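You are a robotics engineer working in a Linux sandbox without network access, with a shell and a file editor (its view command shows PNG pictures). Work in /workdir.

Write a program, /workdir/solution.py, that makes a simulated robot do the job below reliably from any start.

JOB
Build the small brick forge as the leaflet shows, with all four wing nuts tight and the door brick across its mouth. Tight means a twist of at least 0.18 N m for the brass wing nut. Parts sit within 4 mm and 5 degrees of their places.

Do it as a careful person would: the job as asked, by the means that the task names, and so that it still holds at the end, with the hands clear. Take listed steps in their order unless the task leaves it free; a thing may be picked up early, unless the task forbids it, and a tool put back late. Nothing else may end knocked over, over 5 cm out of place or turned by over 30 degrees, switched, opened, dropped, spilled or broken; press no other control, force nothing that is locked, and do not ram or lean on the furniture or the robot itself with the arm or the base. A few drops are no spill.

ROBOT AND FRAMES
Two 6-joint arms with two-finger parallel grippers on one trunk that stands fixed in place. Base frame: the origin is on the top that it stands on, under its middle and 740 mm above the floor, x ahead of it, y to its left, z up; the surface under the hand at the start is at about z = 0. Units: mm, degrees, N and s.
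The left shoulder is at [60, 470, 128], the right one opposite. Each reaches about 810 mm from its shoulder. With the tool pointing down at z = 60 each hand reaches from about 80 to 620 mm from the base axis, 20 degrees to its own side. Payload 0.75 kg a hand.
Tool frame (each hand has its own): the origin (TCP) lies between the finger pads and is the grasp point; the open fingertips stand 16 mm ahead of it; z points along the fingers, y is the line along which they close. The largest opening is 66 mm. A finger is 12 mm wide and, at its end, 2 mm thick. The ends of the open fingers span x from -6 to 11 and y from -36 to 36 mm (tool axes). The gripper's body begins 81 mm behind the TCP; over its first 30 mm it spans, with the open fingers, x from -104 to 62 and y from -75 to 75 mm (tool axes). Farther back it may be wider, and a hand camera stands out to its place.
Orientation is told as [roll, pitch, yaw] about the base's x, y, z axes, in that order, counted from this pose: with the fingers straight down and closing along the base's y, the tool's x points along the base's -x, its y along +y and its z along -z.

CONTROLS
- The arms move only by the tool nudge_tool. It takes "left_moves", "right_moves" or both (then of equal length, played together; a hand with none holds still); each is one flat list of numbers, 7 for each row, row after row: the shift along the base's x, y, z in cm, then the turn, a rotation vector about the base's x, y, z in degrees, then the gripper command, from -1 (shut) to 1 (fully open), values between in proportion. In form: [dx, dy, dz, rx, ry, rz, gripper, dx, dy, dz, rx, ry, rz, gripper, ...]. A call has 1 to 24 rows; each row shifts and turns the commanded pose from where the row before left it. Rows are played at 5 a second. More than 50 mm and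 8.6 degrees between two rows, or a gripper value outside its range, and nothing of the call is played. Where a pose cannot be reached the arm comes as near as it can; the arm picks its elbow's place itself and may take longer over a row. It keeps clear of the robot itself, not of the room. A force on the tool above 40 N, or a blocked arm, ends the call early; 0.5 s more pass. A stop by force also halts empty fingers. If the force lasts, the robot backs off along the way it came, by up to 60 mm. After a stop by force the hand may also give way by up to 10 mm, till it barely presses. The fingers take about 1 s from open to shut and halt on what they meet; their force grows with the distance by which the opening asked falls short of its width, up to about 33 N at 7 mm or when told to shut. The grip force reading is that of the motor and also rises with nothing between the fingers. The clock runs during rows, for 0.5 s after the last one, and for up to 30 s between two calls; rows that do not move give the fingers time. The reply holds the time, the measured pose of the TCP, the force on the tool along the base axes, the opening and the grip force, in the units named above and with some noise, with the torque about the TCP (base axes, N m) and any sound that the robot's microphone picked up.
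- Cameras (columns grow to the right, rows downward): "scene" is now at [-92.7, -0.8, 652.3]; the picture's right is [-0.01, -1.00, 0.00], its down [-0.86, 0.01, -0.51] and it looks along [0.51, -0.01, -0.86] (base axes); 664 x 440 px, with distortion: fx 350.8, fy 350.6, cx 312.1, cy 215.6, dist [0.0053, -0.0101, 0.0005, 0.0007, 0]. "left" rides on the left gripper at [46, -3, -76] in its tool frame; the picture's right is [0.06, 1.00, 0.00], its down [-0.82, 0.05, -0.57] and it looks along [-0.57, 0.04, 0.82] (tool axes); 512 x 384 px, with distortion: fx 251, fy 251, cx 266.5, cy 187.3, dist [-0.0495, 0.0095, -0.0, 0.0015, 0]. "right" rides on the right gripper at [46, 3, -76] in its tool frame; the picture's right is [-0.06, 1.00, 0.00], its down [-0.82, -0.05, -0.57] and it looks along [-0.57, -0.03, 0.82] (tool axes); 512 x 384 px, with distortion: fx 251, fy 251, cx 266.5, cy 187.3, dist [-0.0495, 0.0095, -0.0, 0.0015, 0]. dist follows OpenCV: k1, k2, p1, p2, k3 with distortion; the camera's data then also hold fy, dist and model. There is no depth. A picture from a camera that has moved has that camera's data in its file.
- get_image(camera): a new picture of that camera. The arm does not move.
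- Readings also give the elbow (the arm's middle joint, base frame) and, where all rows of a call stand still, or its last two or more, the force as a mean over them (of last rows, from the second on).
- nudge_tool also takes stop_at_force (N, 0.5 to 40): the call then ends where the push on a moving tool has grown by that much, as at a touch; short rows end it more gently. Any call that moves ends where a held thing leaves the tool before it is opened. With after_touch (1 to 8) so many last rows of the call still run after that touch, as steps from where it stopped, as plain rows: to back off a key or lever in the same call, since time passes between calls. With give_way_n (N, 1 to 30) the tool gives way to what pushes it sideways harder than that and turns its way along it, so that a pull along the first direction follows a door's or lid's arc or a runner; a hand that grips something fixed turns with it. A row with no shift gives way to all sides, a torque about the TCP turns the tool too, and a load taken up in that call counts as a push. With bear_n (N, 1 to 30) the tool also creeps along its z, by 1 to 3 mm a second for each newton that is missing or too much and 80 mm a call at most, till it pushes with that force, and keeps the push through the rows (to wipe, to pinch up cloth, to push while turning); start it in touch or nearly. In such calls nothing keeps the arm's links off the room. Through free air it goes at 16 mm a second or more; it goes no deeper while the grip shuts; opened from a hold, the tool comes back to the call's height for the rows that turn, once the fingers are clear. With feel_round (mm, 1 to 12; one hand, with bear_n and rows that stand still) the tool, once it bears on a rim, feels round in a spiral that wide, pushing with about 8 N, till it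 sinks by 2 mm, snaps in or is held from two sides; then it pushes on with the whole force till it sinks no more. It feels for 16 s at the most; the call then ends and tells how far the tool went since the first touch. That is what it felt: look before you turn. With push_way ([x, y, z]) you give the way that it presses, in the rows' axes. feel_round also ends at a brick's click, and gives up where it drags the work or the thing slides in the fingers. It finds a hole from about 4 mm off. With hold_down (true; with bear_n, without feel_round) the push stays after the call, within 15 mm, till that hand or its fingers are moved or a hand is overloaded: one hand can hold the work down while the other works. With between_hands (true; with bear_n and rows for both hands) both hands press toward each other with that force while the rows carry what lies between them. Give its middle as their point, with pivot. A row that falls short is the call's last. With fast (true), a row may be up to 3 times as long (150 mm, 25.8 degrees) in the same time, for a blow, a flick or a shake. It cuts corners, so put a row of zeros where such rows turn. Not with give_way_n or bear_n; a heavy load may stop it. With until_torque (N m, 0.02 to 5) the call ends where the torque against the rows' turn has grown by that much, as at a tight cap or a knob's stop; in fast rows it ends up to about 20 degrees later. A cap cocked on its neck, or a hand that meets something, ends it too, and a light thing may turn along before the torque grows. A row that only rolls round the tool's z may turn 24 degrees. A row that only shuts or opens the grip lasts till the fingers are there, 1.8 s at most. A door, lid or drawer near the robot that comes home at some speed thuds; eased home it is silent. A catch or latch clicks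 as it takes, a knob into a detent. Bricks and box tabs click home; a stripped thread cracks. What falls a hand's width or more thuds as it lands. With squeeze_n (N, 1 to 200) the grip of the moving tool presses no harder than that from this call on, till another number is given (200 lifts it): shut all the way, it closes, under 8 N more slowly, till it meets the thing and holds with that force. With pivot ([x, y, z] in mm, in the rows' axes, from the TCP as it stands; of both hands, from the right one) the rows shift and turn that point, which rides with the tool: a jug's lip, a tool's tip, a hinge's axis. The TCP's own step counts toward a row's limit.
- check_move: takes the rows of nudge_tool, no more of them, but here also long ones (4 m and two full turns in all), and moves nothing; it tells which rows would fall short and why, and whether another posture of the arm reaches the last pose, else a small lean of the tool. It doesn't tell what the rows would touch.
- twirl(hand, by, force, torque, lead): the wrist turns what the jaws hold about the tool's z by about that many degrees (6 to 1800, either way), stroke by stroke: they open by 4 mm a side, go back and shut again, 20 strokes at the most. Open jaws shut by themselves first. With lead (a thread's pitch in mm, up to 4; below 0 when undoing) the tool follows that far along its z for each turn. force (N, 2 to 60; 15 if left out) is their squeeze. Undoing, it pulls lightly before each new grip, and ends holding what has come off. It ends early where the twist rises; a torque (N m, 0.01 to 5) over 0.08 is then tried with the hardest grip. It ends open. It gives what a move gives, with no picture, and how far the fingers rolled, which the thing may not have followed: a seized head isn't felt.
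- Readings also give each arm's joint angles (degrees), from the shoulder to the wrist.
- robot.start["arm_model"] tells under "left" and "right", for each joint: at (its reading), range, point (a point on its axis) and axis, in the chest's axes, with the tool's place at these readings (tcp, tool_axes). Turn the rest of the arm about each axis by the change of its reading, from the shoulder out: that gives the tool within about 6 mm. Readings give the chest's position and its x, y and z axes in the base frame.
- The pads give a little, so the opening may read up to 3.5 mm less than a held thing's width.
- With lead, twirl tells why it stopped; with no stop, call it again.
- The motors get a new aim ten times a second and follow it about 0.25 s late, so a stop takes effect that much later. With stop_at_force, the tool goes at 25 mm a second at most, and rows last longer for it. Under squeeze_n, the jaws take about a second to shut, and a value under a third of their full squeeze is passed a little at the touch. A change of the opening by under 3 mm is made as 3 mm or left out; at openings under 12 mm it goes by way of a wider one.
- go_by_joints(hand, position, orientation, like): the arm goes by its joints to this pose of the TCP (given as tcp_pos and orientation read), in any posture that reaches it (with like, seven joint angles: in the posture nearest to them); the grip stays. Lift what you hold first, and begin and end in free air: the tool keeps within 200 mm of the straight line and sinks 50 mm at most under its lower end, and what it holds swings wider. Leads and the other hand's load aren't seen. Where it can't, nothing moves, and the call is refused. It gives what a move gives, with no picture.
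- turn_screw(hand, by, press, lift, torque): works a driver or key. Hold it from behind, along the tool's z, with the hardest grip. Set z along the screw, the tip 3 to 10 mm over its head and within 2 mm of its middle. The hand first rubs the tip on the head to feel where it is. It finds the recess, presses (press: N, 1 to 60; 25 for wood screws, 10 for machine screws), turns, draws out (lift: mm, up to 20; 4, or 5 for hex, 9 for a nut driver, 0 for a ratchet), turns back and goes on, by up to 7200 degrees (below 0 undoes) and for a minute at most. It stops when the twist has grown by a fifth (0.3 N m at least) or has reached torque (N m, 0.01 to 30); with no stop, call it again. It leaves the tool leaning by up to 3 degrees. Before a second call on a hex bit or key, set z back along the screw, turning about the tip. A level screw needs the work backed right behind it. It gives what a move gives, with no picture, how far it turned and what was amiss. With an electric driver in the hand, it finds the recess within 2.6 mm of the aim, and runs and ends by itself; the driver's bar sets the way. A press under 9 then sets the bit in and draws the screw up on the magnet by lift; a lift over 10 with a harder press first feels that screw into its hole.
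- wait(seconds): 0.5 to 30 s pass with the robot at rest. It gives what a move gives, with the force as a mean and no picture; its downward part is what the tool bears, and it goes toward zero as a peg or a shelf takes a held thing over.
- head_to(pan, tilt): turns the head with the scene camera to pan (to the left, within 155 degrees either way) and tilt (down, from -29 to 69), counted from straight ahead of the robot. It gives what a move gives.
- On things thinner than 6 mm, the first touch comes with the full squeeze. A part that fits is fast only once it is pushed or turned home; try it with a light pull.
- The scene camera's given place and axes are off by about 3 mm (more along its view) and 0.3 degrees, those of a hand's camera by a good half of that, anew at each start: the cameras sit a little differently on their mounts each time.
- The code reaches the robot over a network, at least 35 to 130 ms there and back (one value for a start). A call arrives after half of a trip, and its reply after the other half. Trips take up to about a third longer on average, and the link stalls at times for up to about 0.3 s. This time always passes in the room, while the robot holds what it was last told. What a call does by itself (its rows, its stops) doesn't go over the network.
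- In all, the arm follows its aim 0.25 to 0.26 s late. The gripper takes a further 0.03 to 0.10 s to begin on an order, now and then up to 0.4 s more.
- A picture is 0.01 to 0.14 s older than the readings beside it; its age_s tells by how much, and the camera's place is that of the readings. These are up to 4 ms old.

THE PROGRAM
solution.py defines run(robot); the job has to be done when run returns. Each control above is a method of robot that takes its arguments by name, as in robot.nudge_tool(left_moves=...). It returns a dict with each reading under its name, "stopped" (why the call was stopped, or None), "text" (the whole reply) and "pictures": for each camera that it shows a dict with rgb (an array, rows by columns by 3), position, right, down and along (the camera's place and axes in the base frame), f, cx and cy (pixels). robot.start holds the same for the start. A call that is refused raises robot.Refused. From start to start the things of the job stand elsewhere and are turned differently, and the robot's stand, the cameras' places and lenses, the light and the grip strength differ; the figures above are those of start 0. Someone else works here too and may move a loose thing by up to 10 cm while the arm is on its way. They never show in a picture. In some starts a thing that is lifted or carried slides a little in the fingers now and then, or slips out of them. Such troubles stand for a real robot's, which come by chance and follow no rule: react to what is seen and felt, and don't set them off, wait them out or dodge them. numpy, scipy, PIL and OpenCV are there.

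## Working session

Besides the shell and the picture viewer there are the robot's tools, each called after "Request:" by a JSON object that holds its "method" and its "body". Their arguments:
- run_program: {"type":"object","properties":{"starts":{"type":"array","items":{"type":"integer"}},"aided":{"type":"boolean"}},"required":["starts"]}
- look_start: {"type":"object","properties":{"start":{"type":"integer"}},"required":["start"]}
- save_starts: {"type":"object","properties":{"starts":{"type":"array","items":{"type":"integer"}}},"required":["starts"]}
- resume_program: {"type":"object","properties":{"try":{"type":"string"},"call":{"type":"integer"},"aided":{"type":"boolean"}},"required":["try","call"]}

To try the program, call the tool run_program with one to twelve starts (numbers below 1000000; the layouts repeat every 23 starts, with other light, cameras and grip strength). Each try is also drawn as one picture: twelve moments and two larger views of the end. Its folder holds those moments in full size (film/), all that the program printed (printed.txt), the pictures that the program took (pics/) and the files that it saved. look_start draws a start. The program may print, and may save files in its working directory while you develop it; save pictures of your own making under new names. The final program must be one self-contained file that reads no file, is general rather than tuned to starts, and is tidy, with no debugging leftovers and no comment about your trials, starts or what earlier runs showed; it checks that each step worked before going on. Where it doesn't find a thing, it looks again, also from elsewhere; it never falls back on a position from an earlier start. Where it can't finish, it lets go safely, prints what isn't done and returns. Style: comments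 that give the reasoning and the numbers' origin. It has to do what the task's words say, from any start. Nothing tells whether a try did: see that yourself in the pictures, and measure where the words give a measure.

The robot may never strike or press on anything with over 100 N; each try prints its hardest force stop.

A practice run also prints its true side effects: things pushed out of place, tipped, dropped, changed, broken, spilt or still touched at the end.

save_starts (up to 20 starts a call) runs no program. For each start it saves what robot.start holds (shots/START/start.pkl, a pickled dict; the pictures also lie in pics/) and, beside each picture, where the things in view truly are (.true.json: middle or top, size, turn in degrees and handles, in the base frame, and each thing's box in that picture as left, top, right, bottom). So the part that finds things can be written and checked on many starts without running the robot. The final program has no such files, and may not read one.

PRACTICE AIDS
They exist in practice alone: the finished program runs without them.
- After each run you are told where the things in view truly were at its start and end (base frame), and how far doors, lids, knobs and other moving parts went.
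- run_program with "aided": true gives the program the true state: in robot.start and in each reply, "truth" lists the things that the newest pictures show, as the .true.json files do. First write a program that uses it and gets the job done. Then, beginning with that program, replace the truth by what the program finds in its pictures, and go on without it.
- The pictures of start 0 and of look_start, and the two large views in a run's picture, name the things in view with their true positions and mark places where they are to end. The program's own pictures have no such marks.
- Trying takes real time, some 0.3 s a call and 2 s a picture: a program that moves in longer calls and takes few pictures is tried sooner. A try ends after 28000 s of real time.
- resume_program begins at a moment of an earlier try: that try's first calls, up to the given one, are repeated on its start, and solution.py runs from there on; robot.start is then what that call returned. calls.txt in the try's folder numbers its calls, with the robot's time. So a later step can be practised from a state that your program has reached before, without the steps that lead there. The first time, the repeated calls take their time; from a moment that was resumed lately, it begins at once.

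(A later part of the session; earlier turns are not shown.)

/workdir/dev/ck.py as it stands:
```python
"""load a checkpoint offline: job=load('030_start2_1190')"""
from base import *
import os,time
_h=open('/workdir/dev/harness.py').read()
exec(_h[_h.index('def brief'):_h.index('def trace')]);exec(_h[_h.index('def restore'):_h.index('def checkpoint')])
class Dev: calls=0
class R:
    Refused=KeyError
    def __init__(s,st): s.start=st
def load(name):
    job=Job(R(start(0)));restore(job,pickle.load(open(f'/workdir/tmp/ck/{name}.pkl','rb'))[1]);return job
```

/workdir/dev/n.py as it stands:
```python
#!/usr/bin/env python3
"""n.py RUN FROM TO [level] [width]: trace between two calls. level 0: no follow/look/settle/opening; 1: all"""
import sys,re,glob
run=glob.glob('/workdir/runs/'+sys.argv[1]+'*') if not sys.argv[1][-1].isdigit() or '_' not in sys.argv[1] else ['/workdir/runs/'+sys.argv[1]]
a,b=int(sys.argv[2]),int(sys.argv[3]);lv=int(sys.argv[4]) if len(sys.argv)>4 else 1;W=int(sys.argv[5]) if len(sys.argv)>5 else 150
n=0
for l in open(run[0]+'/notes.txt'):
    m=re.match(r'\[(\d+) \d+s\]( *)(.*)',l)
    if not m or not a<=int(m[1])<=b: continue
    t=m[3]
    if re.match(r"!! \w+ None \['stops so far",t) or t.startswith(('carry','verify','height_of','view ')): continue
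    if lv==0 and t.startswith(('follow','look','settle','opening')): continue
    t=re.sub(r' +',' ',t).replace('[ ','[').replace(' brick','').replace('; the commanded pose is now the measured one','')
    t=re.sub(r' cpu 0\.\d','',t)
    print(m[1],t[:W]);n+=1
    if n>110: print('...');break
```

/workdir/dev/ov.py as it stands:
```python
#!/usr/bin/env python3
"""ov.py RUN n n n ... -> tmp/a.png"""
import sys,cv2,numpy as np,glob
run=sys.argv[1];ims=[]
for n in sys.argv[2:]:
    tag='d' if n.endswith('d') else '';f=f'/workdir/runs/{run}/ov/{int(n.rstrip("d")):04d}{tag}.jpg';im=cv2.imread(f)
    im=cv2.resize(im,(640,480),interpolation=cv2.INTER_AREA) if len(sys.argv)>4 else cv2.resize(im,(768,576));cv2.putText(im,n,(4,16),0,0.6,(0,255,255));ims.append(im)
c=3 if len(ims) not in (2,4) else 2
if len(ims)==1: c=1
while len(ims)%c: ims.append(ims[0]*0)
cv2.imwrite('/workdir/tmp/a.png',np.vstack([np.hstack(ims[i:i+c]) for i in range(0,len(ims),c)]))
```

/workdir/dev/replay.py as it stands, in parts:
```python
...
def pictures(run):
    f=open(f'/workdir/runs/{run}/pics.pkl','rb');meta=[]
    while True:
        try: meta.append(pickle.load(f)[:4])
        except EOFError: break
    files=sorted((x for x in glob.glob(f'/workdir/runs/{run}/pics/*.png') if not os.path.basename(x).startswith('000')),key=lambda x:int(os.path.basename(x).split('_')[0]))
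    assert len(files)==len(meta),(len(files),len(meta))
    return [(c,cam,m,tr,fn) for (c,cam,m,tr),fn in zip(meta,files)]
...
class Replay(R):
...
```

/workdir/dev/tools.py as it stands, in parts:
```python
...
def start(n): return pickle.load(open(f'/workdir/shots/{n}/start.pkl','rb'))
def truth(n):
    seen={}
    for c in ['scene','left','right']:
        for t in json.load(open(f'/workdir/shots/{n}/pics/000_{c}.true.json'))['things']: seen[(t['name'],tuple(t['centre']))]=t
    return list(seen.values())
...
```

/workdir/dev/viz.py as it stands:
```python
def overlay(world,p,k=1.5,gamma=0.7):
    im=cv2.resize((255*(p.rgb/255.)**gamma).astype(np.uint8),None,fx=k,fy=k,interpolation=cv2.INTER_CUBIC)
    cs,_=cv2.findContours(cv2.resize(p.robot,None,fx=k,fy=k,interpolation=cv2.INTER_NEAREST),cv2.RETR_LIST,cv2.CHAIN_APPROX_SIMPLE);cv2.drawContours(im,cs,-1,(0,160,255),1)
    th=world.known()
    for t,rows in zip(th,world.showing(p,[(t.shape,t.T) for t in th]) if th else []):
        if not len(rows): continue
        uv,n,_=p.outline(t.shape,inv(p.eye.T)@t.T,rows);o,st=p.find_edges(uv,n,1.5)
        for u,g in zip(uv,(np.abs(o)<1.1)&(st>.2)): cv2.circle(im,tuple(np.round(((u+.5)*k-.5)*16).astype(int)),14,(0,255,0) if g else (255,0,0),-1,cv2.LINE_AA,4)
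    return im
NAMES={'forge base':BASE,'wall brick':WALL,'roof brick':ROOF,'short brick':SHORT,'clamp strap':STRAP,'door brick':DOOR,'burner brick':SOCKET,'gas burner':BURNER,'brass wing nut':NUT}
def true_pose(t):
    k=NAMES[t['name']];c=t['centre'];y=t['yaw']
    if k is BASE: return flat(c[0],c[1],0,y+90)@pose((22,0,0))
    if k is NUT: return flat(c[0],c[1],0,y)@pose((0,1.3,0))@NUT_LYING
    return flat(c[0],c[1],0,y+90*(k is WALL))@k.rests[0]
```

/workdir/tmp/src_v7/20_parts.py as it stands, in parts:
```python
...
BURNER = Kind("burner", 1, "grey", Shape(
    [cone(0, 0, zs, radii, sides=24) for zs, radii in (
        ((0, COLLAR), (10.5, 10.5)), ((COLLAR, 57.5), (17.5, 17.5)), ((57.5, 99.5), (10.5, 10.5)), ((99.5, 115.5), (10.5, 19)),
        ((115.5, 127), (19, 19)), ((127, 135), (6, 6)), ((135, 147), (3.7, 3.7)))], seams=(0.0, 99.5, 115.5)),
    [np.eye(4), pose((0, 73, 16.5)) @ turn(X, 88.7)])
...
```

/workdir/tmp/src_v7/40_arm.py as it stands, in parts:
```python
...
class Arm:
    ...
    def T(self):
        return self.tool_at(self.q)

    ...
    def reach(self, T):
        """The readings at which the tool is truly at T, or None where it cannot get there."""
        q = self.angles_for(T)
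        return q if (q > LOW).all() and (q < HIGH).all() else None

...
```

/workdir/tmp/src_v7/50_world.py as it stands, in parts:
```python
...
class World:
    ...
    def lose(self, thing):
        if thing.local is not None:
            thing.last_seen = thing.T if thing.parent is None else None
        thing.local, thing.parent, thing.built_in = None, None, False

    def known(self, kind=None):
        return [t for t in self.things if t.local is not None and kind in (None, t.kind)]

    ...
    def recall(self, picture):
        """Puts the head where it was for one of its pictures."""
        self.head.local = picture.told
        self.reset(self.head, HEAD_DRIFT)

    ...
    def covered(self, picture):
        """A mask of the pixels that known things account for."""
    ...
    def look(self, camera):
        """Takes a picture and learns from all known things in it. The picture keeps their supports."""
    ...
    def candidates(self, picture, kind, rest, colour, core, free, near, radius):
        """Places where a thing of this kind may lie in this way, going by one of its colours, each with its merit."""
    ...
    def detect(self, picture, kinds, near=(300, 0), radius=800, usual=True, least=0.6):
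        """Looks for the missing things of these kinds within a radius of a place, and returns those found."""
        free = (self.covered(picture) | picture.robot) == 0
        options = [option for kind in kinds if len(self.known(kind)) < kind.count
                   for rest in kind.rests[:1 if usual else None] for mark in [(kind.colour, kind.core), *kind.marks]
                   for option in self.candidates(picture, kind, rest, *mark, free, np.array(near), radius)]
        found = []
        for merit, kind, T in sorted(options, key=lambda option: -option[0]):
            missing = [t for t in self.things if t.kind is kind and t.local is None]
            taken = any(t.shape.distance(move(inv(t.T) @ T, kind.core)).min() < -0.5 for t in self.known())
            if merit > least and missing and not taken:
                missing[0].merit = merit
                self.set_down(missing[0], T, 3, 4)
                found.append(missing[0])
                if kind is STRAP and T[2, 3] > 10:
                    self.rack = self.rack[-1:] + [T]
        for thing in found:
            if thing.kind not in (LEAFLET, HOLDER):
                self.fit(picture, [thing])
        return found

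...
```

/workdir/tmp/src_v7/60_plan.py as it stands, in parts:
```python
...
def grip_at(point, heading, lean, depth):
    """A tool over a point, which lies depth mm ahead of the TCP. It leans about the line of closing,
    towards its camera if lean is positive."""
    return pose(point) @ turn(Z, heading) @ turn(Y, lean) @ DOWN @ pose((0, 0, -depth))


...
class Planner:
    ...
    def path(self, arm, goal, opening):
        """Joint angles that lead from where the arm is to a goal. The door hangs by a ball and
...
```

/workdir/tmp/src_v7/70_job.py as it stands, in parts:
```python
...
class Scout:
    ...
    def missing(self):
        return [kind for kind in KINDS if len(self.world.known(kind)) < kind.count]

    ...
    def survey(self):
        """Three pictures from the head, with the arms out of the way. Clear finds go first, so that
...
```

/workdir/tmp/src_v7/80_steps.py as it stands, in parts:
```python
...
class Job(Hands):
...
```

View /workdir/tmp/a.png

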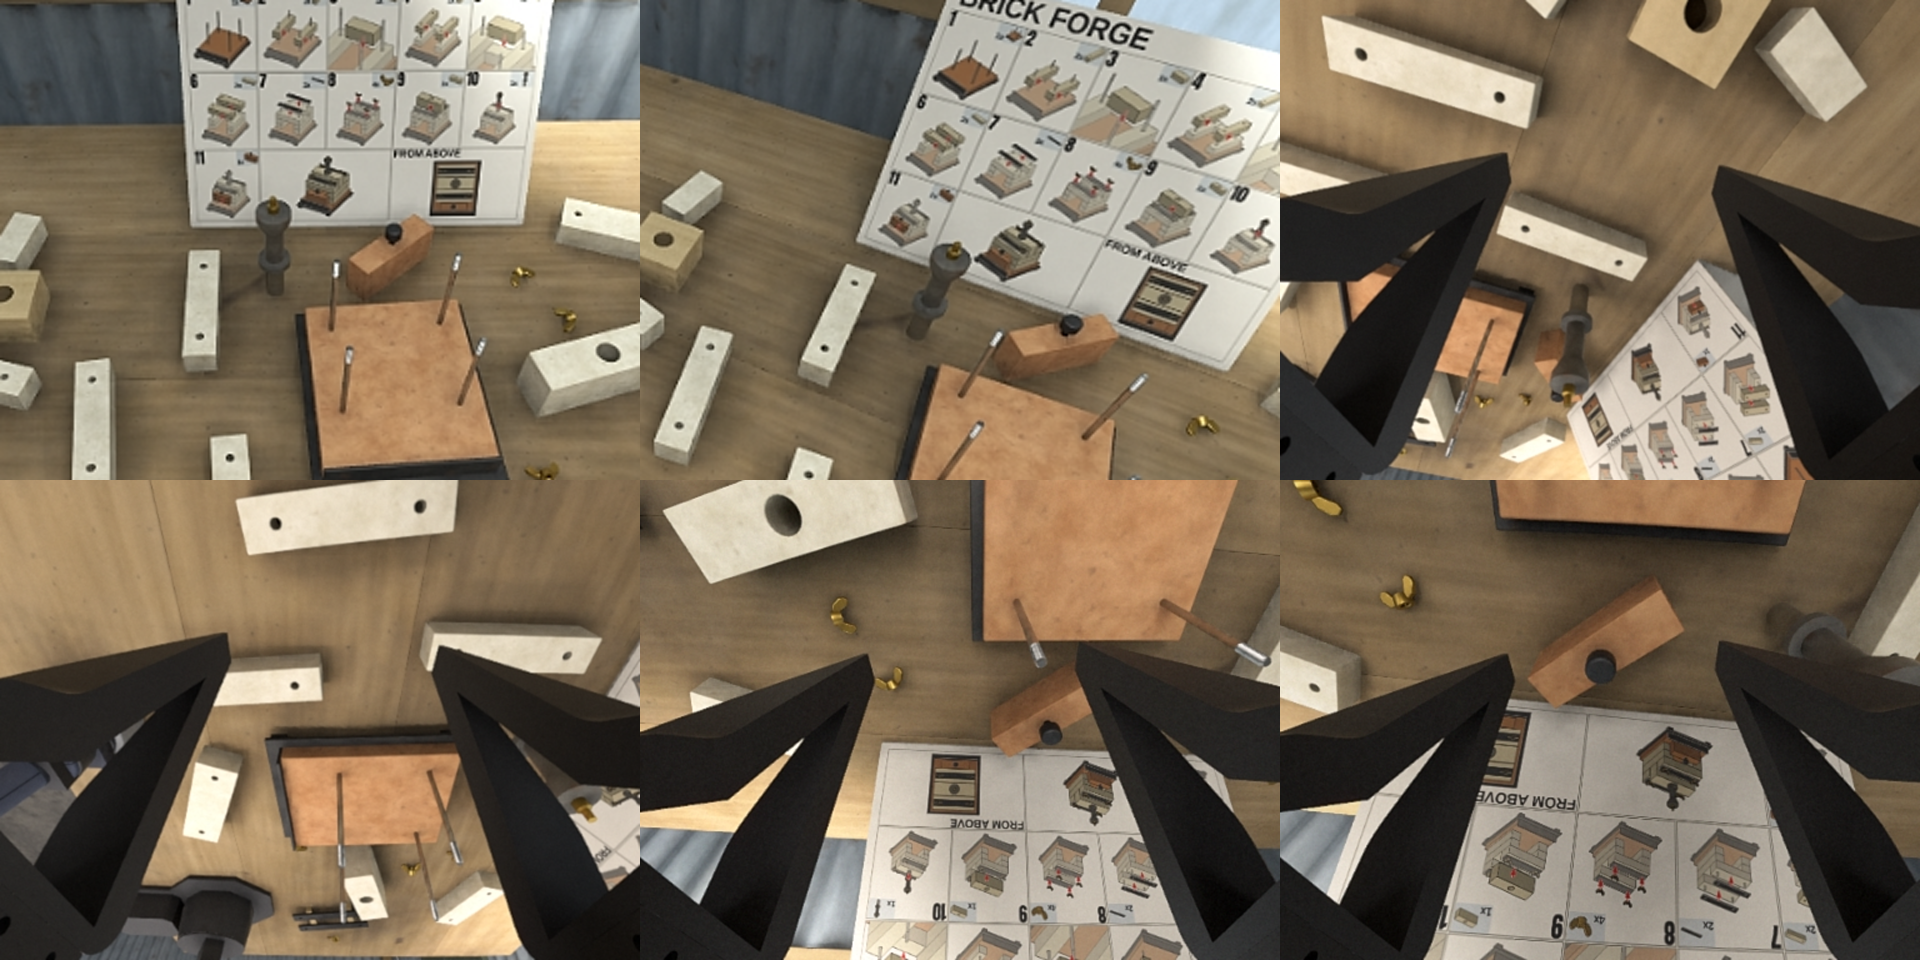

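```bash
cd /workdir/dev; cat replay.py | head -40; cat > t_burn.py <<'P'
from replay import *
for run in sys.argv[1:]:
    run=os.path.basename(run);r=Replay(start(0));r.queue=pictures(run)[:3];job=Job(r);w=job.world
    for a in w.arms:
        s=1 if a.side=='left' else -1;a.q=a.reach(grip_at((230,s*540,270),180+25*s,0,0))
    job.park=lambda a:0;ps=[];look=w.look
    w.look=lambda c:(ps.append(look(c)),ps[-1])[1]
    job.survey();h=[t for t in w.things if t.kind is BURNER][0];was=h.local is not None and (h.T[:2,3].round(),round(h.merit,2));w.lose(h);out=[]
    tr=[t for t in truth(int(run.split('start')[1])%23) if 'gas' in t['name']]
    for p in ps:
        w.recall(p);free=(w.covered(p)|p.robot)==0
        for mark in [(BURNER.colour,BURNER.core),*BURNER.marks]:
            c=sorted(w.candidates(p,BURNER,BURNER.rests[0],*mark,free,np.array((300,0)),800),key=lambda o:-o[0])
            out.append([(round(float(m),2),*T[:2,3].round().astype(int).tolist()) for m,_,T in c[:2]])
    print(run,was,tr and tr[0]['centre'],[k.name for k in job.missing()],out,flush=True)
P
python3 t_burn.py ../runs/036_start179 ../runs/036_start168
```

```text
"""a robot that replays the pictures of a run"""
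from ck import *
exec(open('/workdir/dev/viz.py').read())
def pictures(run):
    f=open(f'/workdir/runs/{run}/pics.pkl','rb');meta=[]
    while True:
        try: meta.append(pickle.load(f)[:4])
        except EOFError: break
    files=sorted((x for x in glob.glob(f'/workdir/runs/{run}/pics/*.png') if not os.path.basename(x).startswith('000')),key=lambda x:int(os.path.basename(x).split('_')[0]))
    assert len(files)==len(meta),(len(files),len(meta))
    return [(c,cam,m,tr,fn) for (c,cam,m,tr),fn in zip(meta,files)]
def data(p): return {'pictures':{p[1]:dict(p[2],rgb=cv2.imread(p[4])[:,:,::-1].copy())}}
class Replay(R):
    def get_image(s,camera): s.cur=s.queue.pop(0);assert s.cur[1]==camera;return data(s.cur)
    def head_to(s,**k): pass
036_start179 False [465.0, 13.0, 74.0] ['burner'] [[(0.3, -56, 571), (0.17, 498, 571)], [(0.16, 159, -203), (0.13, 369, -221)], [(0.24, 724, -499), (0.23, 722, -561)], [(0.13, 363, -227), (0.13, 156, -213)], [(0.24, 721, -680), (0.21, 721, -615)], [(0.15, 365, -222), (0.15, 159, -208)]]
036_start168 False [468.0, 154.0, 74.0] ['burner'] [[(0.33, 523, 658), (0.31, -53, 671)], [(0.18, 43, -251), (0.17, 44, -255)], [(0.41, 511, -652), (0.35, 724, -476)], [(0.14, 458, -636), (0.09, 348, -643)], [(0.25, 522, -680), (0.24, 725, -261)], [(0.2, 44, -252), (0.16, 351, -652)]]
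```

```bash
cd /workdir; python3 - <<'P'
import sys; sys.path.insert(0,'dev'); from ed import sub
sub('50_world.py','''        options = [option for kind in kinds if len(self.known(kind)) < kind.count
                   for rest in kind.rests[:1 if usual else None] for mark in [(kind.colour, kind.core), *kind.marks]
                   for option in self.candidates(picture, kind, rest, *mark, free, np.array(near), radius)]
''','''        # A mark sits high up, where it may show in front of things that stand farther back.
        options = [option for kind in kinds if len(self.known(kind)) < kind.count for rest in kind.rests[:1 if usual else None]
                   for clue in [(kind.colour, kind.core, free), *((*mark, picture.robot == 0) for mark in kind.marks)]
                   for option in self.candidates(picture, kind, rest, *clue, np.array(near), radius)]
''')
P
cd dev; sed -i 's/\*mark,free,np/*mark,free if mark[0]!="brass" else p.robot==0,np/' t_burn.py; (python3 t_burn.py ../runs/036_start179 ../runs/036_start168 ../runs/036_start1{61,70,71,73,75,77,78} > ../tmp/b1.txt &  python3 t_burn.py ../runs/036_start18* ../runs/035_start1{39,40,41,44,51,57} > ../tmp/b2.txt; wait); cat ../tmp/b[12].txt | cut -c1-330
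```

```text
036_start179 (array([465.,  13.]), np.float64(0.94)) [465.0, 13.0, 74.0] ['burner'] [[(0.29, -57, 575), (0.2, 500, 573)], [(0.93, 468, 11), (0.3, 317, -257)], [(0.31, 724, -627), (0.26, 716, -558)], [(0.88, 466, 14), (0.26, 215, -527)], [(0.3, 721, -618), (0.2, 720, -676)], [(0.94, 465, 12), (0.32, 214, -521)]]
036_start168 (array([472., 159.]), np.float64(0.86)) [468.0, 154.0, 74.0] ['burner'] [[(0.37, 515, 658), (0.31, -59, 675)], [(0.88, 471, 158), (0.27, 44, -251)], [(0.37, 728, -598), (0.36, 709, -633)], [(0.91, 472, 160), (0.44, 292, -371)], [(0.23, 722, -529), (0.19, 519, -649)], [(0.87, 470, 159), (0.5, 375, -43)]]
036_start161 (array([207., 323.]), np.float64(0.93)) [202.0, 317.0, 74.0] ['burner'] [[(0.21, 294, 617), (0.19, 539, 616)], [(0.9, 206, 323), (0.28, 175, -261)], [(0.3, 677, -640), (0.29, 667, -683)], [(0.88, 209, 322), (0.3, 321, -338)], [(0.25, 495, -686), (0.1, 666, -674)], [(0.91, 207, 324), (0.28, 179, -266)]]
036_start170 (array([146., 359.]), np.float64(0.86)) [142.0, 362.0, 74.0] ['burner'] [[(0.84, 145, 361), (0.79, 145, 359)], [(0.88, 147, 362), (0.3, 399, -210)], [(0.66, 146, 359), (0.26, 723, -655)], [(0.38, 396, -226), (0.26, 350, -195)], [(0.91, 145, 360), (0.22, 524, 561)], [(0.87, 145, 358), (0.38, 354, -185)]]
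036_start171 (array([465., 493.]), np.float64(0.87)) [465.0, 484.0, 74.0] ['burner'] [[(0.89, 460, 487), (0.14, 498, 663)], [(0.9, 460, 488), (0.26, 504, -193)], [(0.34, 514, -650), (0.26, 726, -596)], [(0.19, 153, -380), (0.17, 407, -297)], [(0.88, 463, 492), (0.16, 519, -640)], [(0.77, 462, 489), (0.25, 509, -196)]]
036_start173 (array([364., 375.]), np.float64(0.97)) [359.0, 368.0, 74.0] ['burner'] [[(0.86, 362, 373), (0.39, 423, 578)], [(0.86, 362, 374), (0.28, 365, -90)], [(0.91, 366, 374), (0.22, 723, -342)], [(0.89, 366, 374), (0.39, 373, -157)], [(0.91, 363, 373), (0.18, 431, 570)], [(0.95, 364, 375), (0.34, 371, -151)]]
036_start175 (array([514., 499.]), np.float64(0.92)) [515.0, 497.0, 74.0] ['burner'] [[(0.92, 513, 496), (0.22, -57, 670)], [(0.88, 512, 496), (0.34, 344, -137)], [(0.21, 524, -671), (0.17, 504, -649)], [(0.35, 340, -144), (0.26, 292, -393)], [(0.86, 511, 496), (0.09, 350, -655)], [(0.91, 512, 498), (0.26, 334, -136)]]
036_start177 (array([350., 311.]), np.float64(0.91)) [340.0, 316.0, 74.0] ['burner'] [[(0.33, -43, 570), (0.28, 507, 567)], [(0.93, 350, 313), (0.19, 162, -236)], [(0.18, 721, -671), (0.1, 724, -352)], [(0.86, 346, 308), (0.3, 287, -502)], [(0.16, 507, 554), (0.14, 333, 560)], [(0.9, 349, 311), (0.27, 289, -495)]]
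036_start178 (array([456., 247.]), np.float64(0.87)) [447.0, 243.0, 74.0] ['burner'] [[(0.55, 450, 249), (0.25, -48, 579)], [(0.79, 451, 248), (0.21, 398, -264)], [(0.81, 459, 245), (0.47, 450, 241)], [(0.82, 457, 244), (0.26, 394, -91)], [(0.8, 456, 247), (0.68, 452, 246)], [(0.86, 456, 247), (0.24, 399, -84)]]
036_start180 (array([401., 142.]), np.float64(0.95)) [402.0, 138.0, 74.0] ['burner'] [[(0.93, 398, 139), (0.22, 487, 574)], [(0.89, 399, 139), (0.25, 461, -271)], [(0.9, 404, 144), (0.2, 718, 158)], [(0.89, 403, 143), (0.25, 391, -372)], [(0.89, 401, 142), (0.27, 318, 578)], [(0.92, 401, 143), (0.31, 338, -343)]]
036_start181 (array([489., 212.]), np.float64(0.95)) [480.0, 215.0, 74.0] ['burner', 'door brick'] [[(0.98, 491, 213), (0.36, -48, 576)], [(0.98, 491, 213), (0.16, 178, -222)], [(0.93, 488, 211), (0.71, 490, 210)], [(0.92, 487, 212), (0.43, 383, -161)], [(0.98, 487, 211), (0.72, 480, 210)], [(0.94, 488, 213), (0.4, 378, -159)]]
036_start182 (array([640., 256.]), np.float64(0.9)) [636.0, 250.0, 74.0] ['burner'] [[(0.88, 634, 255), (0.74, 645, 259)], [(0.3, 349, -229), (0.23, 342, -294)], [(0.93, 639, 255), (0.58, 622, 249)], [(0.91, 640, 256), (0.3, 348, -242)], [(0.93, 637, 255), (0.73, 632, 253)], [(0.93, 637, 255), (0.26, 349, -235)]]
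035_start139 (array([424., 123.]), np.float64(0.89)) [421.0, 131.0, 74.0] ['burner'] [[(0.31, -49, 572), (0.27, 307, 568)], [(0.86, 425, 124), (0.29, 283, -344)], [(0.15, 717, -395), (0.08, 722, -498)], [(0.85, 422, 122), (0.31, 280, -357)], [(0.18, 329, 561), (0.11, 718, -397)], [(0.88, 424, 123), (0.39, 285, -350)]]
035_start140 (array([439., 406.]), np.float64(0.83)) [436.0, 406.0, 74.0] ['burner'] [[(0.92, 438, 404), (0.19, 515, 686)], [(0.89, 437, 403), (0.19, 252, -165)], [(0.4, 520, -655), (0.32, 552, -690)], [(0.24, 488, -624), (0.22, 463, -602)], [(0.77, 436, 405), (0.33, 540, -662)], [(0.9, 439, 406), (0.23, 399, -153)]]
035_start141 (array([280., 231.]), np.float64(0.83)) [280.0, 229.0, 74.0] ['burner'] [[(0.72, 277, 229), (0.26, -57, 664)], [(0.84, 278, 229), (0.4, 361, -63)], [(0.8, 281, 231), (0.24, 500, -661)], [(0.84, 282, 231), (0.3, 512, -679)], [(0.77, 280, 230), (0.2, 491, -644)], [(0.83, 282, 231), (0.26, 476, -224)]]
035_start144 (array([419., 281.]), np.float64(0.88)) [416.0, 278.0, 74.0] ['burner'] [[(0.73, 414, 277), (0.33, 324, 617)], [(0.78, 417, 280), (0.31, 332, -413)], [(0.11, 723, -237), (0.0, 416, 280)], [(0.87, 419, 281), (0.44, 363, -318)], [(0.59, 414, 278), (0.33, 505, 610)], [(0.86, 419, 282), (0.39, 363, -314)]]
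035_start151 (array([453., 285.]), np.float64(0.84)) [448.0, 287.0, 74.0] ['short brick', 'burner'] [[(0.83, 452, 285), (0.24, -51, 616)], [(0.82, 452, 285), (0.22, 331, -62)], [(0.15, 722, -420), (0.14, 721, -297)], [(0.22, 286, -484), (0.22, 331, -68)], [(0.76, 454, 284), (0.18, 410, 615)], [(0.76, 454, 285), (0.28, 203, -455)
035_start157 (array([405., 137.]), np.float64(0.97)) [402.0, 138.0, 74.0] ['burner'] [[(0.93, 407, 138), (0.42, -54, 574)], [(0.97, 404, 138), (0.23, 390, -363)], [(0.92, 407, 138), (0.14, 724, 149)], [(0.91, 405, 137), (0.33, 339, -353)], [(0.94, 404, 137), (0.2, 499, 568)], [(0.93, 405, 139), (0.3, 338, -346)]]
```

```bash
cd /workdir; python3 dev/ov.py 036_start182 934 936 945 955; grep -m3 -o "'\(holder\|leaflet\)@[^)]*)" runs/036_start182/notes.txt; sed -n '944,954p' runs/036_start182/calls.txt; ls runs/036_start182 runs/036_start182/film; python3 dev/n.py 036_start178 296 322 9 200 | cut -c1-220
```

```text
'leaflet@[560.  -88.7  -0. ]/1', 0.71)
'holder@[427.2 321.2  -0. ]/-88', 0.86)
'leaflet@[560.  -88.7  -0. ]/1', False)
'holder@[427.2 321.2  -0. ]/-88', False)
944 1661.8 s nudge_tool
945 1661.9 s get_image
946 1665.3 s nudge_tool
947 1666.4 s wait
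948 1667.5 s wait
949 1674.7 s nudge_tool
950 1675.7 s wait
951 1676.8 s wait
952 1687.9 s nudge_tool
953 1693.3 s nudge_tool
954 1697.8 s nudge_tool
runs/036_start182:
calls.txt
film
film.png
moves.pkl
notes.txt
ov
pics
pics.pkl
printed.txt
solution.py

runs/036_start182/film:
00_0s.png
01_71s.png
02_233s.png
03_443s.png
04_584s.png
05_716s.png
06_904s.png
07_1068s.png
08_1175s.png
09_1324s.png
10_1554s.png
11_1758s.png
298 follow 5 30 lag [0.6 -1.2 3.1] at [287.7 -40. 186.5] q3 63 F [8.8, 15.0, 1.9] w 49.4
299 look right corr [0.2 0.2 0.4] 0.1 roof b:0.63 burner:0.97 strap:0.87 short :1.00 short :0.00 roof b*:0.99
299 thread_in right . 46.11108276017997
300 follow 1 10 lag [0.8 -0.3 -0.3] at [287.4 -41.2 175.8] q3 66 F [7.0, 15.2, 1.5] w 49.4
301 look right corr [0. 0. 0.] 0.0 strap:0.90 roof b:0.67 burner:0.97 short :1.00 roof b*:0.98
303 settle [0.9 -0.3 -0.3 0. -0.3 -0. ] -> [0.34 0.06 -0.07 0.02 -0.09 -0.03] 2 calls
304 follow 1 6 contact lag [0. -0.6 0.3] at [288.3 -40.1 164.2] q3 67 F [-1.0, -2.8, 0.6] w 49.4
305 follow 4 9 contact lag [-0. -0.8 -23. ] at [288.5 -40.4 150.4] q3 73 F [-1.0, -2.8, 32.2] w 49.4
307 opening (np.float64(59.0),) 59.5 0.0
308 follow 4 14 lag [0.4 -0.3 2. ] at [287.6 -39.9 193.7] q3 65 F [-4.4, -8.9, -4.4] w 59.5
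308 check_place right roof@[288.3 -61.2 117.9]/90 <[-51. -0. 118.] y90 t0>
309 look right corr [0.1 -0. 0.1] 0.0 base:0.65 strap:0.91 strap:0.96 burner:1.00 roof b:0.76 wall b:0.53 roof b:0.09
310 follow 1 42 lag [0.1 0.2 -1.9] at [280.6 -65.2 208.3] q3 68 F [6.7, 13.5, 3.9] w 66.0
311 look right corr [0.1 -0. 0.1] 0.2 base:0.70 door b:0.91 roof b:0.81 wall b:0.47 burner:0.97 wall b:0.50 wall b:0.69 short :0.00 burner:0.75 wall b:0.68 short :0.29 roof b:0.23
311 TROUBLE the roof sits 25.9 mm and 1.5 degrees off
311 recover
314 look scene base:1.00 roof b:1.00 burner:0.99 strap:0.98 strap:1.00 door b:0.95 burner:0.95 wall b:0.81 wall b:0.73 wall b:0.79 wall b:1.00 roof b:0.69
314 route [0.0,Stop(right <[289.6 -40.1 151.9] y90 t179> o66 d0),Goal(<[288.3 -61.2 117.9] y-90 t0> True),Stop(right <[288.2 -81.2 125.9] y-90 t180> o59 d0)]
314 grasp roof@[289.3 -60.1 143.8]/90 Stop(right <[289.6 -40.1 151.9] y90 t179> o66 d0)
315 follow 1 42 lag [-0.8 0.3 -0.9] at [290.4 -40.4 202.8] q3 59 F [-4.8, -9.9, -4.3] w 66.0
316 look right corr [-0.1 0. -0.1] 0.1 base:0.61 strap:0.86 burner:0.97 strap:0.85 roof b:0.77 wall b:0.73 short :1.00 roof b:1.00
317 follow 2 14 lag [-0.1 -1.1 -0.1] at [289.4 -38.7 182. ] q3 63 F [8.3, 15.0, 3.1] w 66.0
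317 settle [-0.1 -1.1 -0.1 0. 0.1 -0. ] -> [-0.07 -1.08 -0.1 0.02 0.07 -0.04] 0 calls
318 follow 3 10 contact lag [0.4 0.5 5.5] at [288.9 -40.2 148.4] q3 69 F [4.4, 6.5, 2.6] w 66.0
```

View /workdir/tmp/a.png

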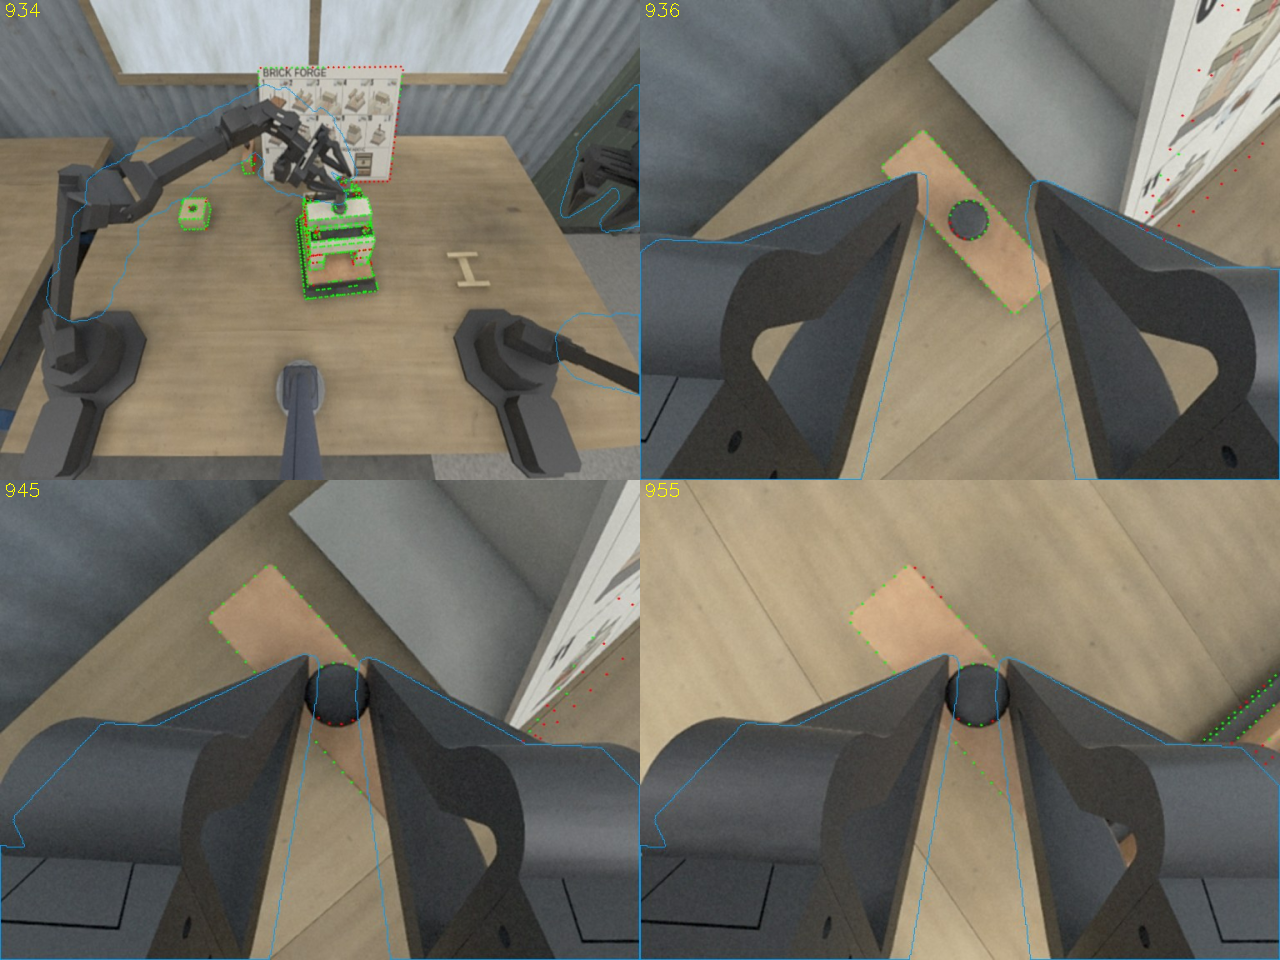

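```bash
cd /workdir/dev; cat t_inhand.py | head -40; cat ck.py; cat base.py | head -40; cat viz.py; sed -n 1,67p ../src/30_picture.py
```

```text
"""door in the fingers: replay the looks after the pick"""
from replay import *
import re
def told_tool(w,arm,p): return Picture(data(p)['pictures'][p[1]]).told
cases=[('035_start157',978,[982,986,988,998]),('035_start142',None,[970]),('035_start143',None,[987]),('032_start115',None,[970,974]),('032_start127',None,[1013,1017,1019]),('032_start129',None,[1173,1177,1179]),('030_start45',None,[1057,1061]),('035_start151',None,[1002,1004]),('035_start146',None,[1017,1019]),('035_start153',None,[1007,1009]),('035_start144',None,[981,983]),('035_start149',None,[1026,1028]),('035_start160',None,[1028,1030])]
if os.environ.get('PATCH'): exec(open(os.environ['PATCH']).read())
ims=[]
for run,_,calls in cases[int(sys.argv[1])::int(sys.argv[2])]:
    notes=open(f'/workdir/runs/{run}/notes.txt').read()
    ck=re.search(r'CHECKPOINT step 16 call (\d+)',notes)[1];job=load(f'{run}_{ck}');w=job.world;r=Replay(start(0));w.robot=r
    P={p[0]:p for p in pictures(run)};side=P[calls[0]][1];arm=w.arms[side=='right'];door=w.known(DOOR)[0]
    first=pictures(run);j=json.load(open(f'/workdir/runs/{run}/pics/000_{side}.json'))
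    moves=[];f=open(f'/workdir/runs/{run}/moves.pkl','rb')
    while True:
        try: moves.append(pickle.load(f))
        except EOFError: break
    def at(c): return [m for m in moves if m['call']<c and m['side']==side][-1]['q']
    lift=max(c for c in P if c<calls[0] and P[c][1]==side)
    g=[l for l in notes.split('\n') if re.search(r' (grasp|pick) door',l) and int(l[1:].split()[0])<lift][-1]
    v=[float(x) for x in re.findall(r'-?\d+\.?\d*',g.split(' door')[1])]
    T=flat(*v[:4]);gr=min(grips(DOOR,False),key=lambda k:max(norm((T@k.tool)[:3,3]-v[4:7]),abs((yaw_of(T@k.tool)-v[7]+180)%360-180),abs(tilt_of(T@k.tool)-v[8])))
    other=w.arms[side=='left'];s=1 if other.side=='left' else -1;other.q=other.reach(grip_at((230,s*540,270),180+25*s,0,0))
    arm.q=at(lift);arm.width=19;arm.load,arm.grip=door,gr;w.set(door,arm.T@inv(gr.tool),IN_HAND,arm);out=[]
    for c in [lift]+calls:
        arm.q=at(c);r.queue=[P[c]];t0=time.time();p=job.look(arm)
        tr=[t for t in P[c][3] if 'door' in t['name']];b=[t for q in first for t in q[3] or [] if 'base' in t['name'] and q[0]<=c][-1]
        L=inv(w.base.T)@door.T
        out.append(f"{c}: s{p.supports.get(door,0):.2f} yaw {(yaw_of(L))%180-90:.0f}/{(tr[0]['yaw']-b['yaw']+90)%180-90 if tr else 0:.0f} tilt {tilt_of(door.T):.0f}/{tr[0].get('tilt') if tr else 0} {time.time()-t0:.0f}s" if c!=lift else f"s{p.supports.get(door,0):.2f}")
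        if c==calls[0]: cv2.imwrite(f'/workdir/tmp/ih_{run}.png',overlay(w,p)[:,:,::-1])
    print(run,' | '.join(out),flush=True)
"""load a checkpoint offline: job=load('030_start2_1190')"""
from base import *
import os,time
_h=open('/workdir/dev/harness.py').read()
exec(_h[_h.index('def brief'):_h.index('def trace')]);exec(_h[_h.index('def restore'):_h.index('def checkpoint')])
class Dev: calls=0
class R:
    Refused=KeyError
    def __init__(s,st): s.start=st
def load(name):
    job=Job(R(start(0)));restore(job,pickle.load(open(f'/workdir/tmp/ck/{name}.pkl','rb'))[1]);return job
import glob,sys
for f in sorted(glob.glob('/workdir/src/*.py')):
    exec(compile(open(f).read(),f,'exec'),globals())
import pickle,json
from tools import montage,start,truth
np.set_printoptions(precision=2,suppress=True,linewidth=170)
def overlay(world,p,k=1.5,gamma=0.7):
    im=cv2.resize((255*(p.rgb/255.)**gamma).astype(np.uint8),None,fx=k,fy=k,interpolation=cv2.INTER_CUBIC)
    cs,_=cv2.findContours(cv2.resize(p.robot,None,fx=k,fy=k,interpolation=cv2.INTER_NEAREST),cv2.RETR_LIST,cv2.CHAIN_APPROX_SIMPLE);cv2.drawContours(im,cs,-1,(0,160,255),1)
    th=world.known()
    for t,rows in zip(th,world.showing(p,[(t.shape,t.T) for t in th]) if th else []):
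        if not len(rows): continue
        uv,n,_=p.outline(t.shape,inv(p.eye.T)@t.T,rows);o,st=p.find_edges(uv,n,1.5)
        for u,g in zip(uv,(np.abs(o)<1.1)&(st>.2)): cv2.circle(im,tuple(np.round(((u+.5)*k-.5)*16).astype(int)),14,(0,255,0) if g else (255,0,0),-1,cv2.LINE_AA,4)
    return im
NAMES={'forge base':BASE,'wall brick':WALL,'roof brick':ROOF,'short brick':SHORT,'clamp strap':STRAP,'door brick':DOOR,'burner brick':SOCKET,'gas burner':BURNER,'brass wing nut':NUT}
def true_pose(t):
    k=NAMES[t['name']];c=t['centre'];y=t['yaw']
    if k is BASE: return flat(c[0],c[1],0,y+90)@pose((22,0,0))
    if k is NUT: return flat(c[0],c[1],0,y)@pose((0,1.3,0))@NUT_LYING
    return flat(c[0],c[1],0,y+90*(k is WALL))@k.rests[0]
# ---------------------------------------------------------------------------
# Pictures: the lens model, and finding the edges of known shapes.
# ---------------------------------------------------------------------------


class Picture:
    def __init__(self, data):
        self.rgb = np.asarray(data["rgb"])
        self.height, self.width = self.rgb.shape[:2]
        self.f = np.array([data["f"], data.get("fy", data["f"])], float)
        self.centre = np.array([data["cx"], data["cy"]], float)
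        self.dist = np.asarray(data.get("dist", np.zeros(5)), float)
        u, _, v = np.linalg.svd(np.array([data["right"], data["down"], data["along"]], float).T)
        self.told = pose(data["position"], u @ v)
        # Edges are sought in the root of the brightness and in two colour differences, which are
        # weighted up: a shaded brick is as dark as the table, but greyer.
        root = np.sqrt(self.rgb.astype(np.float32) + 6)
        mix = np.array([[1 / 3, 1 / 3, 1 / 3], [0.8, 0, -0.8], [-0.6, 1.2, -0.6]], np.float32)
        self.tones = cv2.GaussianBlur(root @ mix.T, (0, 0), 0.6)
        self.maps = {}
        self.colours = {}
        self.robot = np.zeros((self.height, self.width), np.uint8)  # 1 where the robot is in the way

    def project(self, Q):
        """The pixels of points given in the camera's frame."""
        k1, k2, p1, p2, k3 = self.dist
        depth = np.maximum(Q[..., 2], 1.0)
        x, y = np.clip(Q[..., 0] / depth, -2, 2), np.clip(Q[..., 1] / depth, -2, 2)
        r2 = x * x + y * y
        gain = 1 + r2 * (k1 + r2 * (k2 + r2 * k3))
        u = x * gain + 2 * p1 * x * y + p2 * (r2 + 2 * x * x)
        v = y * gain + p1 * (r2 + 2 * y * y) + 2 * p2 * x * y
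        return np.stack([u, v], -1) * self.f + self.centre

    def slopes(self, Q):
        """How the pixels of these points change with them: N x 2 x 3."""
        here = self.project(Q)
        return np.stack([(self.project(Q + 0.05 * e) - here) / 0.05 for e in np.eye(3)], -1)

    def rays(self, pixels):
        K = np.array([[self.f[0], 0, self.centre[0]], [0, self.f[1], self.centre[1]], [0, 0, 1]])
        flat_points = cv2.undistortPoints(np.asarray(pixels, float).reshape(-1, 1, 2), K, self.dist)[:, 0]
        return np.c_[flat_points, np.ones(len(flat_points))]

    def inside(self, pixels, border=3):
        return ((pixels >= border) & (pixels <= np.array([self.width, self.height]) - 1 - border)).all(-1)

    def sample(self, image, pixels):
        pixels = pixels.astype(np.float32)
        return cv2.remap(image, pixels[..., 0], pixels[..., 1], cv2.INTER_LINEAR, borderMode=cv2.BORDER_REPLICATE)

    def pick(self, image, pixels, *layer):
        """The values of the nearest pixels; 0 outside the picture."""
        u = np.clip(pixels[..., 0] + 0.5, 0, self.width - 1).astype(int)
        v = np.clip(pixels[..., 1] + 0.5, 0, self.height - 1).astype(int)
        return image[(*layer, v, u)] * self.inside(pixels, 0)

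    def clear(self, pixels):
        return self.inside(pixels) & (self.pick(self.robot, pixels) == 0)

    def paint(self, mask, Q, rim=0, value=1):
        """Marks the outline of a convex body, given by its corners in the camera's frame."""
        if Q[:, 2].max() > 20:
            hull = cv2.convexHull(np.round(self.project(Q)).astype(np.int32))
            cv2.fillConvexPoly(mask, hull, value)
            cv2.polylines(mask, [hull], True, value, 2 * rim + 1)
```

```bash
cd /workdir; cat src/10_geometry.py
```

```text
# ---------------------------------------------------------------------------
# Geometry. A pose is a 4x4 matrix; a twist is [shift (mm), rotation vector (rad)].
# ---------------------------------------------------------------------------

X, Y, Z = np.eye(3)
DEG = math.pi / 180


def rot(vec):
    return cv2.Rodrigues(np.asarray(vec, float))[0]


def rotvec(R):
    return Rotation.from_matrix(R).as_rotvec()


def pose(p=(0, 0, 0), R=None):
    T = np.eye(4)
    T[:3, 3] = p
    if R is not None:
        T[:3, :3] = R
    return T


def turn(axis, degrees):
    return pose(R=rot(np.asarray(axis, float) * degrees * DEG))


def flat(x, y, z, yaw):
    """The pose of a level thing at (x, y, z), turned by yaw degrees."""
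    return pose((x, y, z)) @ turn(Z, yaw)


def raised(T, height):
    return pose(Z * height) @ T


def about(T, degrees):
    """A turn about the upright line through a pose."""
    return pose(T[:3, 3]) @ turn(Z, degrees) @ pose(-T[:3, 3])


def inv(T):
    return pose(-T[:3, :3].T @ T[:3, 3], T[:3, :3].T)


def move(T, P):
    return np.asarray(P, float) @ T[:3, :3].T + T[:3, 3]


def move_many(poses, P):
    return P @ np.swapaxes(poses[..., :3, :3], -1, -2) + poses[..., None, :3, 3]


def twisted(T, twist):
    """T shifted, and turned about its own origin, in the axes of its parent frame."""
    return pose(T[:3, 3] + twist[:3], rot(twist[3:]) @ T[:3, :3])


def twist_between(A, B):
    return np.r_[B[:3, 3] - A[:3, 3], rotvec(B[:3, :3] @ A[:3, :3].T)]


def gap(A, B):
    """The distance (mm) and the angle (degrees) between two poses."""
    t = twist_between(A, B)
    return norm(t[:3]), norm(t[3:]) / DEG


def heading_of(v):
    return math.atan2(v[1], v[0]) / DEG


def yaw_of(T):
    return heading_of(T[:3, 0])


def tilt_of(T):
    return math.acos(min(1.0, max(-1.0, T[2, 2]))) / DEG


def unit(v):
    return v / np.maximum(norm(v, axis=-1, keepdims=True), 1e-12)


def skew(v):
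    return np.array([[0, -v[2], v[1]], [v[2], 0, -v[0]], [-v[1], v[0], 0]])


def lever(centre, R=np.eye(3)):
    """Turns a twist about a centre, in the axes R, into one about the origin."""
    return np.block([[R, skew(centre) @ R], [0 * R, R]])


def twisted_many(T, twists):
    poses = np.tile(T, (len(twists), 1, 1))
    poses[:, :3, :3] = Rotation.from_rotvec(twists[:, 3:]).as_matrix() @ T[:3, :3]
    poses[:, :3, 3] += twists[:, :3]
    return poses


def spread(mm, degrees):
    """The covariance of a twist; each of the two is one standard deviation or three."""
    return np.diag(np.r_[np.broadcast_to(mm, 3), np.broadcast_to(degrees, 3) * DEG] ** 2)


class Solid:
    """A convex body between two polygons with the same number of corners."""

    def __init__(self, lower, upper, step=5.0):
        lower, upper = np.asarray(lower, float), np.asarray(upper, float)
        n = len(lower)
        self.corners = np.vstack([lower, upper])
        self.middle = self.corners.mean(0)
        after = np.roll(np.arange(n), -1)
        sides = np.cross(lower[after] - lower, upper - lower)
        caps = [np.cross(c[1] - c[0], c[2] - c[1]) for c in (lower, upper)]
        normals = unit(np.vstack([sides, caps]))
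        on_face = np.vstack([lower, lower[:1], upper[:1]])
        self.normals = normals * np.sign(((on_face - self.middle) * normals).sum(1))[:, None]
        self.offsets = (self.normals * on_face).sum(1)
        # Points along the edges, each with its direction and the normals of the two faces.
        self.edges = []
        for i in range(n):
            for a, b, other in ((lower[i], lower[after[i]], n), (upper[i], upper[after[i]], n + 1),
                                (lower[i], upper[i], (i - 1) % n)):
                count = max(1, round(norm(b - a) / step))
                for s in (np.arange(count) + 0.5) / count:
                    self.edges.append([a + s * (b - a), unit(b - a), self.normals[i], self.normals[other]])

    def hides(self, eye, P, slack):
        """Which of the points lie more than slack behind where their line of sight enters the body."""
        ray = P - eye
        length = norm(ray, axis=1)
        along = ray @ self.normals.T / length[:, None]
        room = self.offsets - 0.05 - self.normals @ eye
        reach = room / np.where(np.abs(along) < 1e-9, 1e-9, along)
        enter = np.where(along < 0, reach, 0).max(1)
        leave = np.where(along >= 0, reach, np.inf).min(1)
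        return (enter < leave) & (enter < length - slack)


def box(xs, ys, zs, step=5.0):
    ring = [(xs[0], ys[0]), (xs[1], ys[0]), (xs[1], ys[1]), (xs[0], ys[1])]
    return Solid([(*c, zs[0]) for c in ring], [(*c, zs[1]) for c in ring], step)


def block(length, width, height):
    return box((-length / 2, length / 2), (-width / 2, width / 2), (-height / 2, height / 2))


def shifted(solid, T, step=5.0):
    return Solid(*np.split(move(T, solid.corners), 2), step)


def cone(x, y, zs, radii, step=5.0, sides=16):
    angles = np.arange(sides) * 2 * math.pi / sides
    # The polygon is widened to the mean width of the circle that it stands for.
    wide = math.pi / sides / math.sin(math.pi / sides)
    rings = [np.c_[x + wide * r * np.cos(angles), y + wide * r * np.sin(angles), np.full(sides, z)]
             for z, r in zip(zs, radii)]
    return Solid(*rings, step)


class Shape:
    """What a camera sees of a thing: convex solids, and the rims of holes (x, y, z, radius, side).
    At the heights in seams two solids join smoothly, without an edge."""

    def __init__(self, solids, holes=(), seams=()):
        self.solids = solids
        rows = [edge for solid in solids for edge in solid.edges]
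        on_solids = len(rows)
        for x, y, z, radius, side in holes:
            for a in np.arange(16) * math.pi / 8:
                out = np.array([math.cos(a), math.sin(a), 0])
                rows.append([np.array([x, y, z]) + radius * out, np.cross(Z, out), side * Z, side * Z])
        self.rim = np.arange(len(rows)) >= on_solids
        self.points, self.tangents, self.face_a, self.face_b = np.array(rows).transpose(1, 0, 2)
        self.face_a[np.isin(self.points[:, 2], seams)] = self.face_b[np.isin(self.points[:, 2], seams)] = 0
        # Faces less than 30 degrees apart stand for a round surface: it shows only as an outline.
        self.round = ((self.face_a * self.face_b).sum(1) > math.cos(30 * DEG)) & ~self.rim
        self.corners = np.vstack([s.corners for s in solids])
        self.low, self.high = self.corners.min(0), self.corners.max(0)
        self.middle = (self.low + self.high) / 2
        self.radius = norm(self.corners - self.middle, axis=1).max()
        self.skin = np.vstack([self.corners, self.points[~self.rim]])
        self.normals = np.vstack([s.normals for s in solids])
        self.offsets = np.concatenate([s.offsets for s in solids])
        self.firsts = np.cumsum([0] + [len(s.offsets) for s in solids[:-1]])

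    def facing(self, eye, rows=slice(None)):
        """Which edge points show from an eye (or from each of several eyes)."""
        sight = unit(eye[..., None, :] - self.points[rows])
        a, b = (sight * self.face_a[rows]).sum(-1), (sight * self.face_b[rows]).sum(-1)
        return np.where(self.round[rows], (a > 0) != (b > 0), np.maximum(a, b) > 0.03)

    def distance(self, P):
        """A lower bound on the distance of points from the shape; below 0 inside it."""
        return np.maximum.reduceat(P @ self.normals.T - self.offsets, self.firsts, axis=1).min(1)


def clearance(a, A, b, B, enough):
    """The room between two shapes at the poses A and B; only values under enough are exact."""
    room = norm(move(A, a.middle) - move(B, b.middle)) - a.radius - b.radius
    if room >= enough:
        return room
    room = enough
    for one, other, T in ((a, b, inv(B) @ A), (b, a, inv(A) @ B)):
        P = move(T, one.skin)
        P = P[((P > other.low - enough) & (P < other.high + enough)).all(1)]
        if len(P):
            room = min(room, other.distance(P).min())
    return room
```

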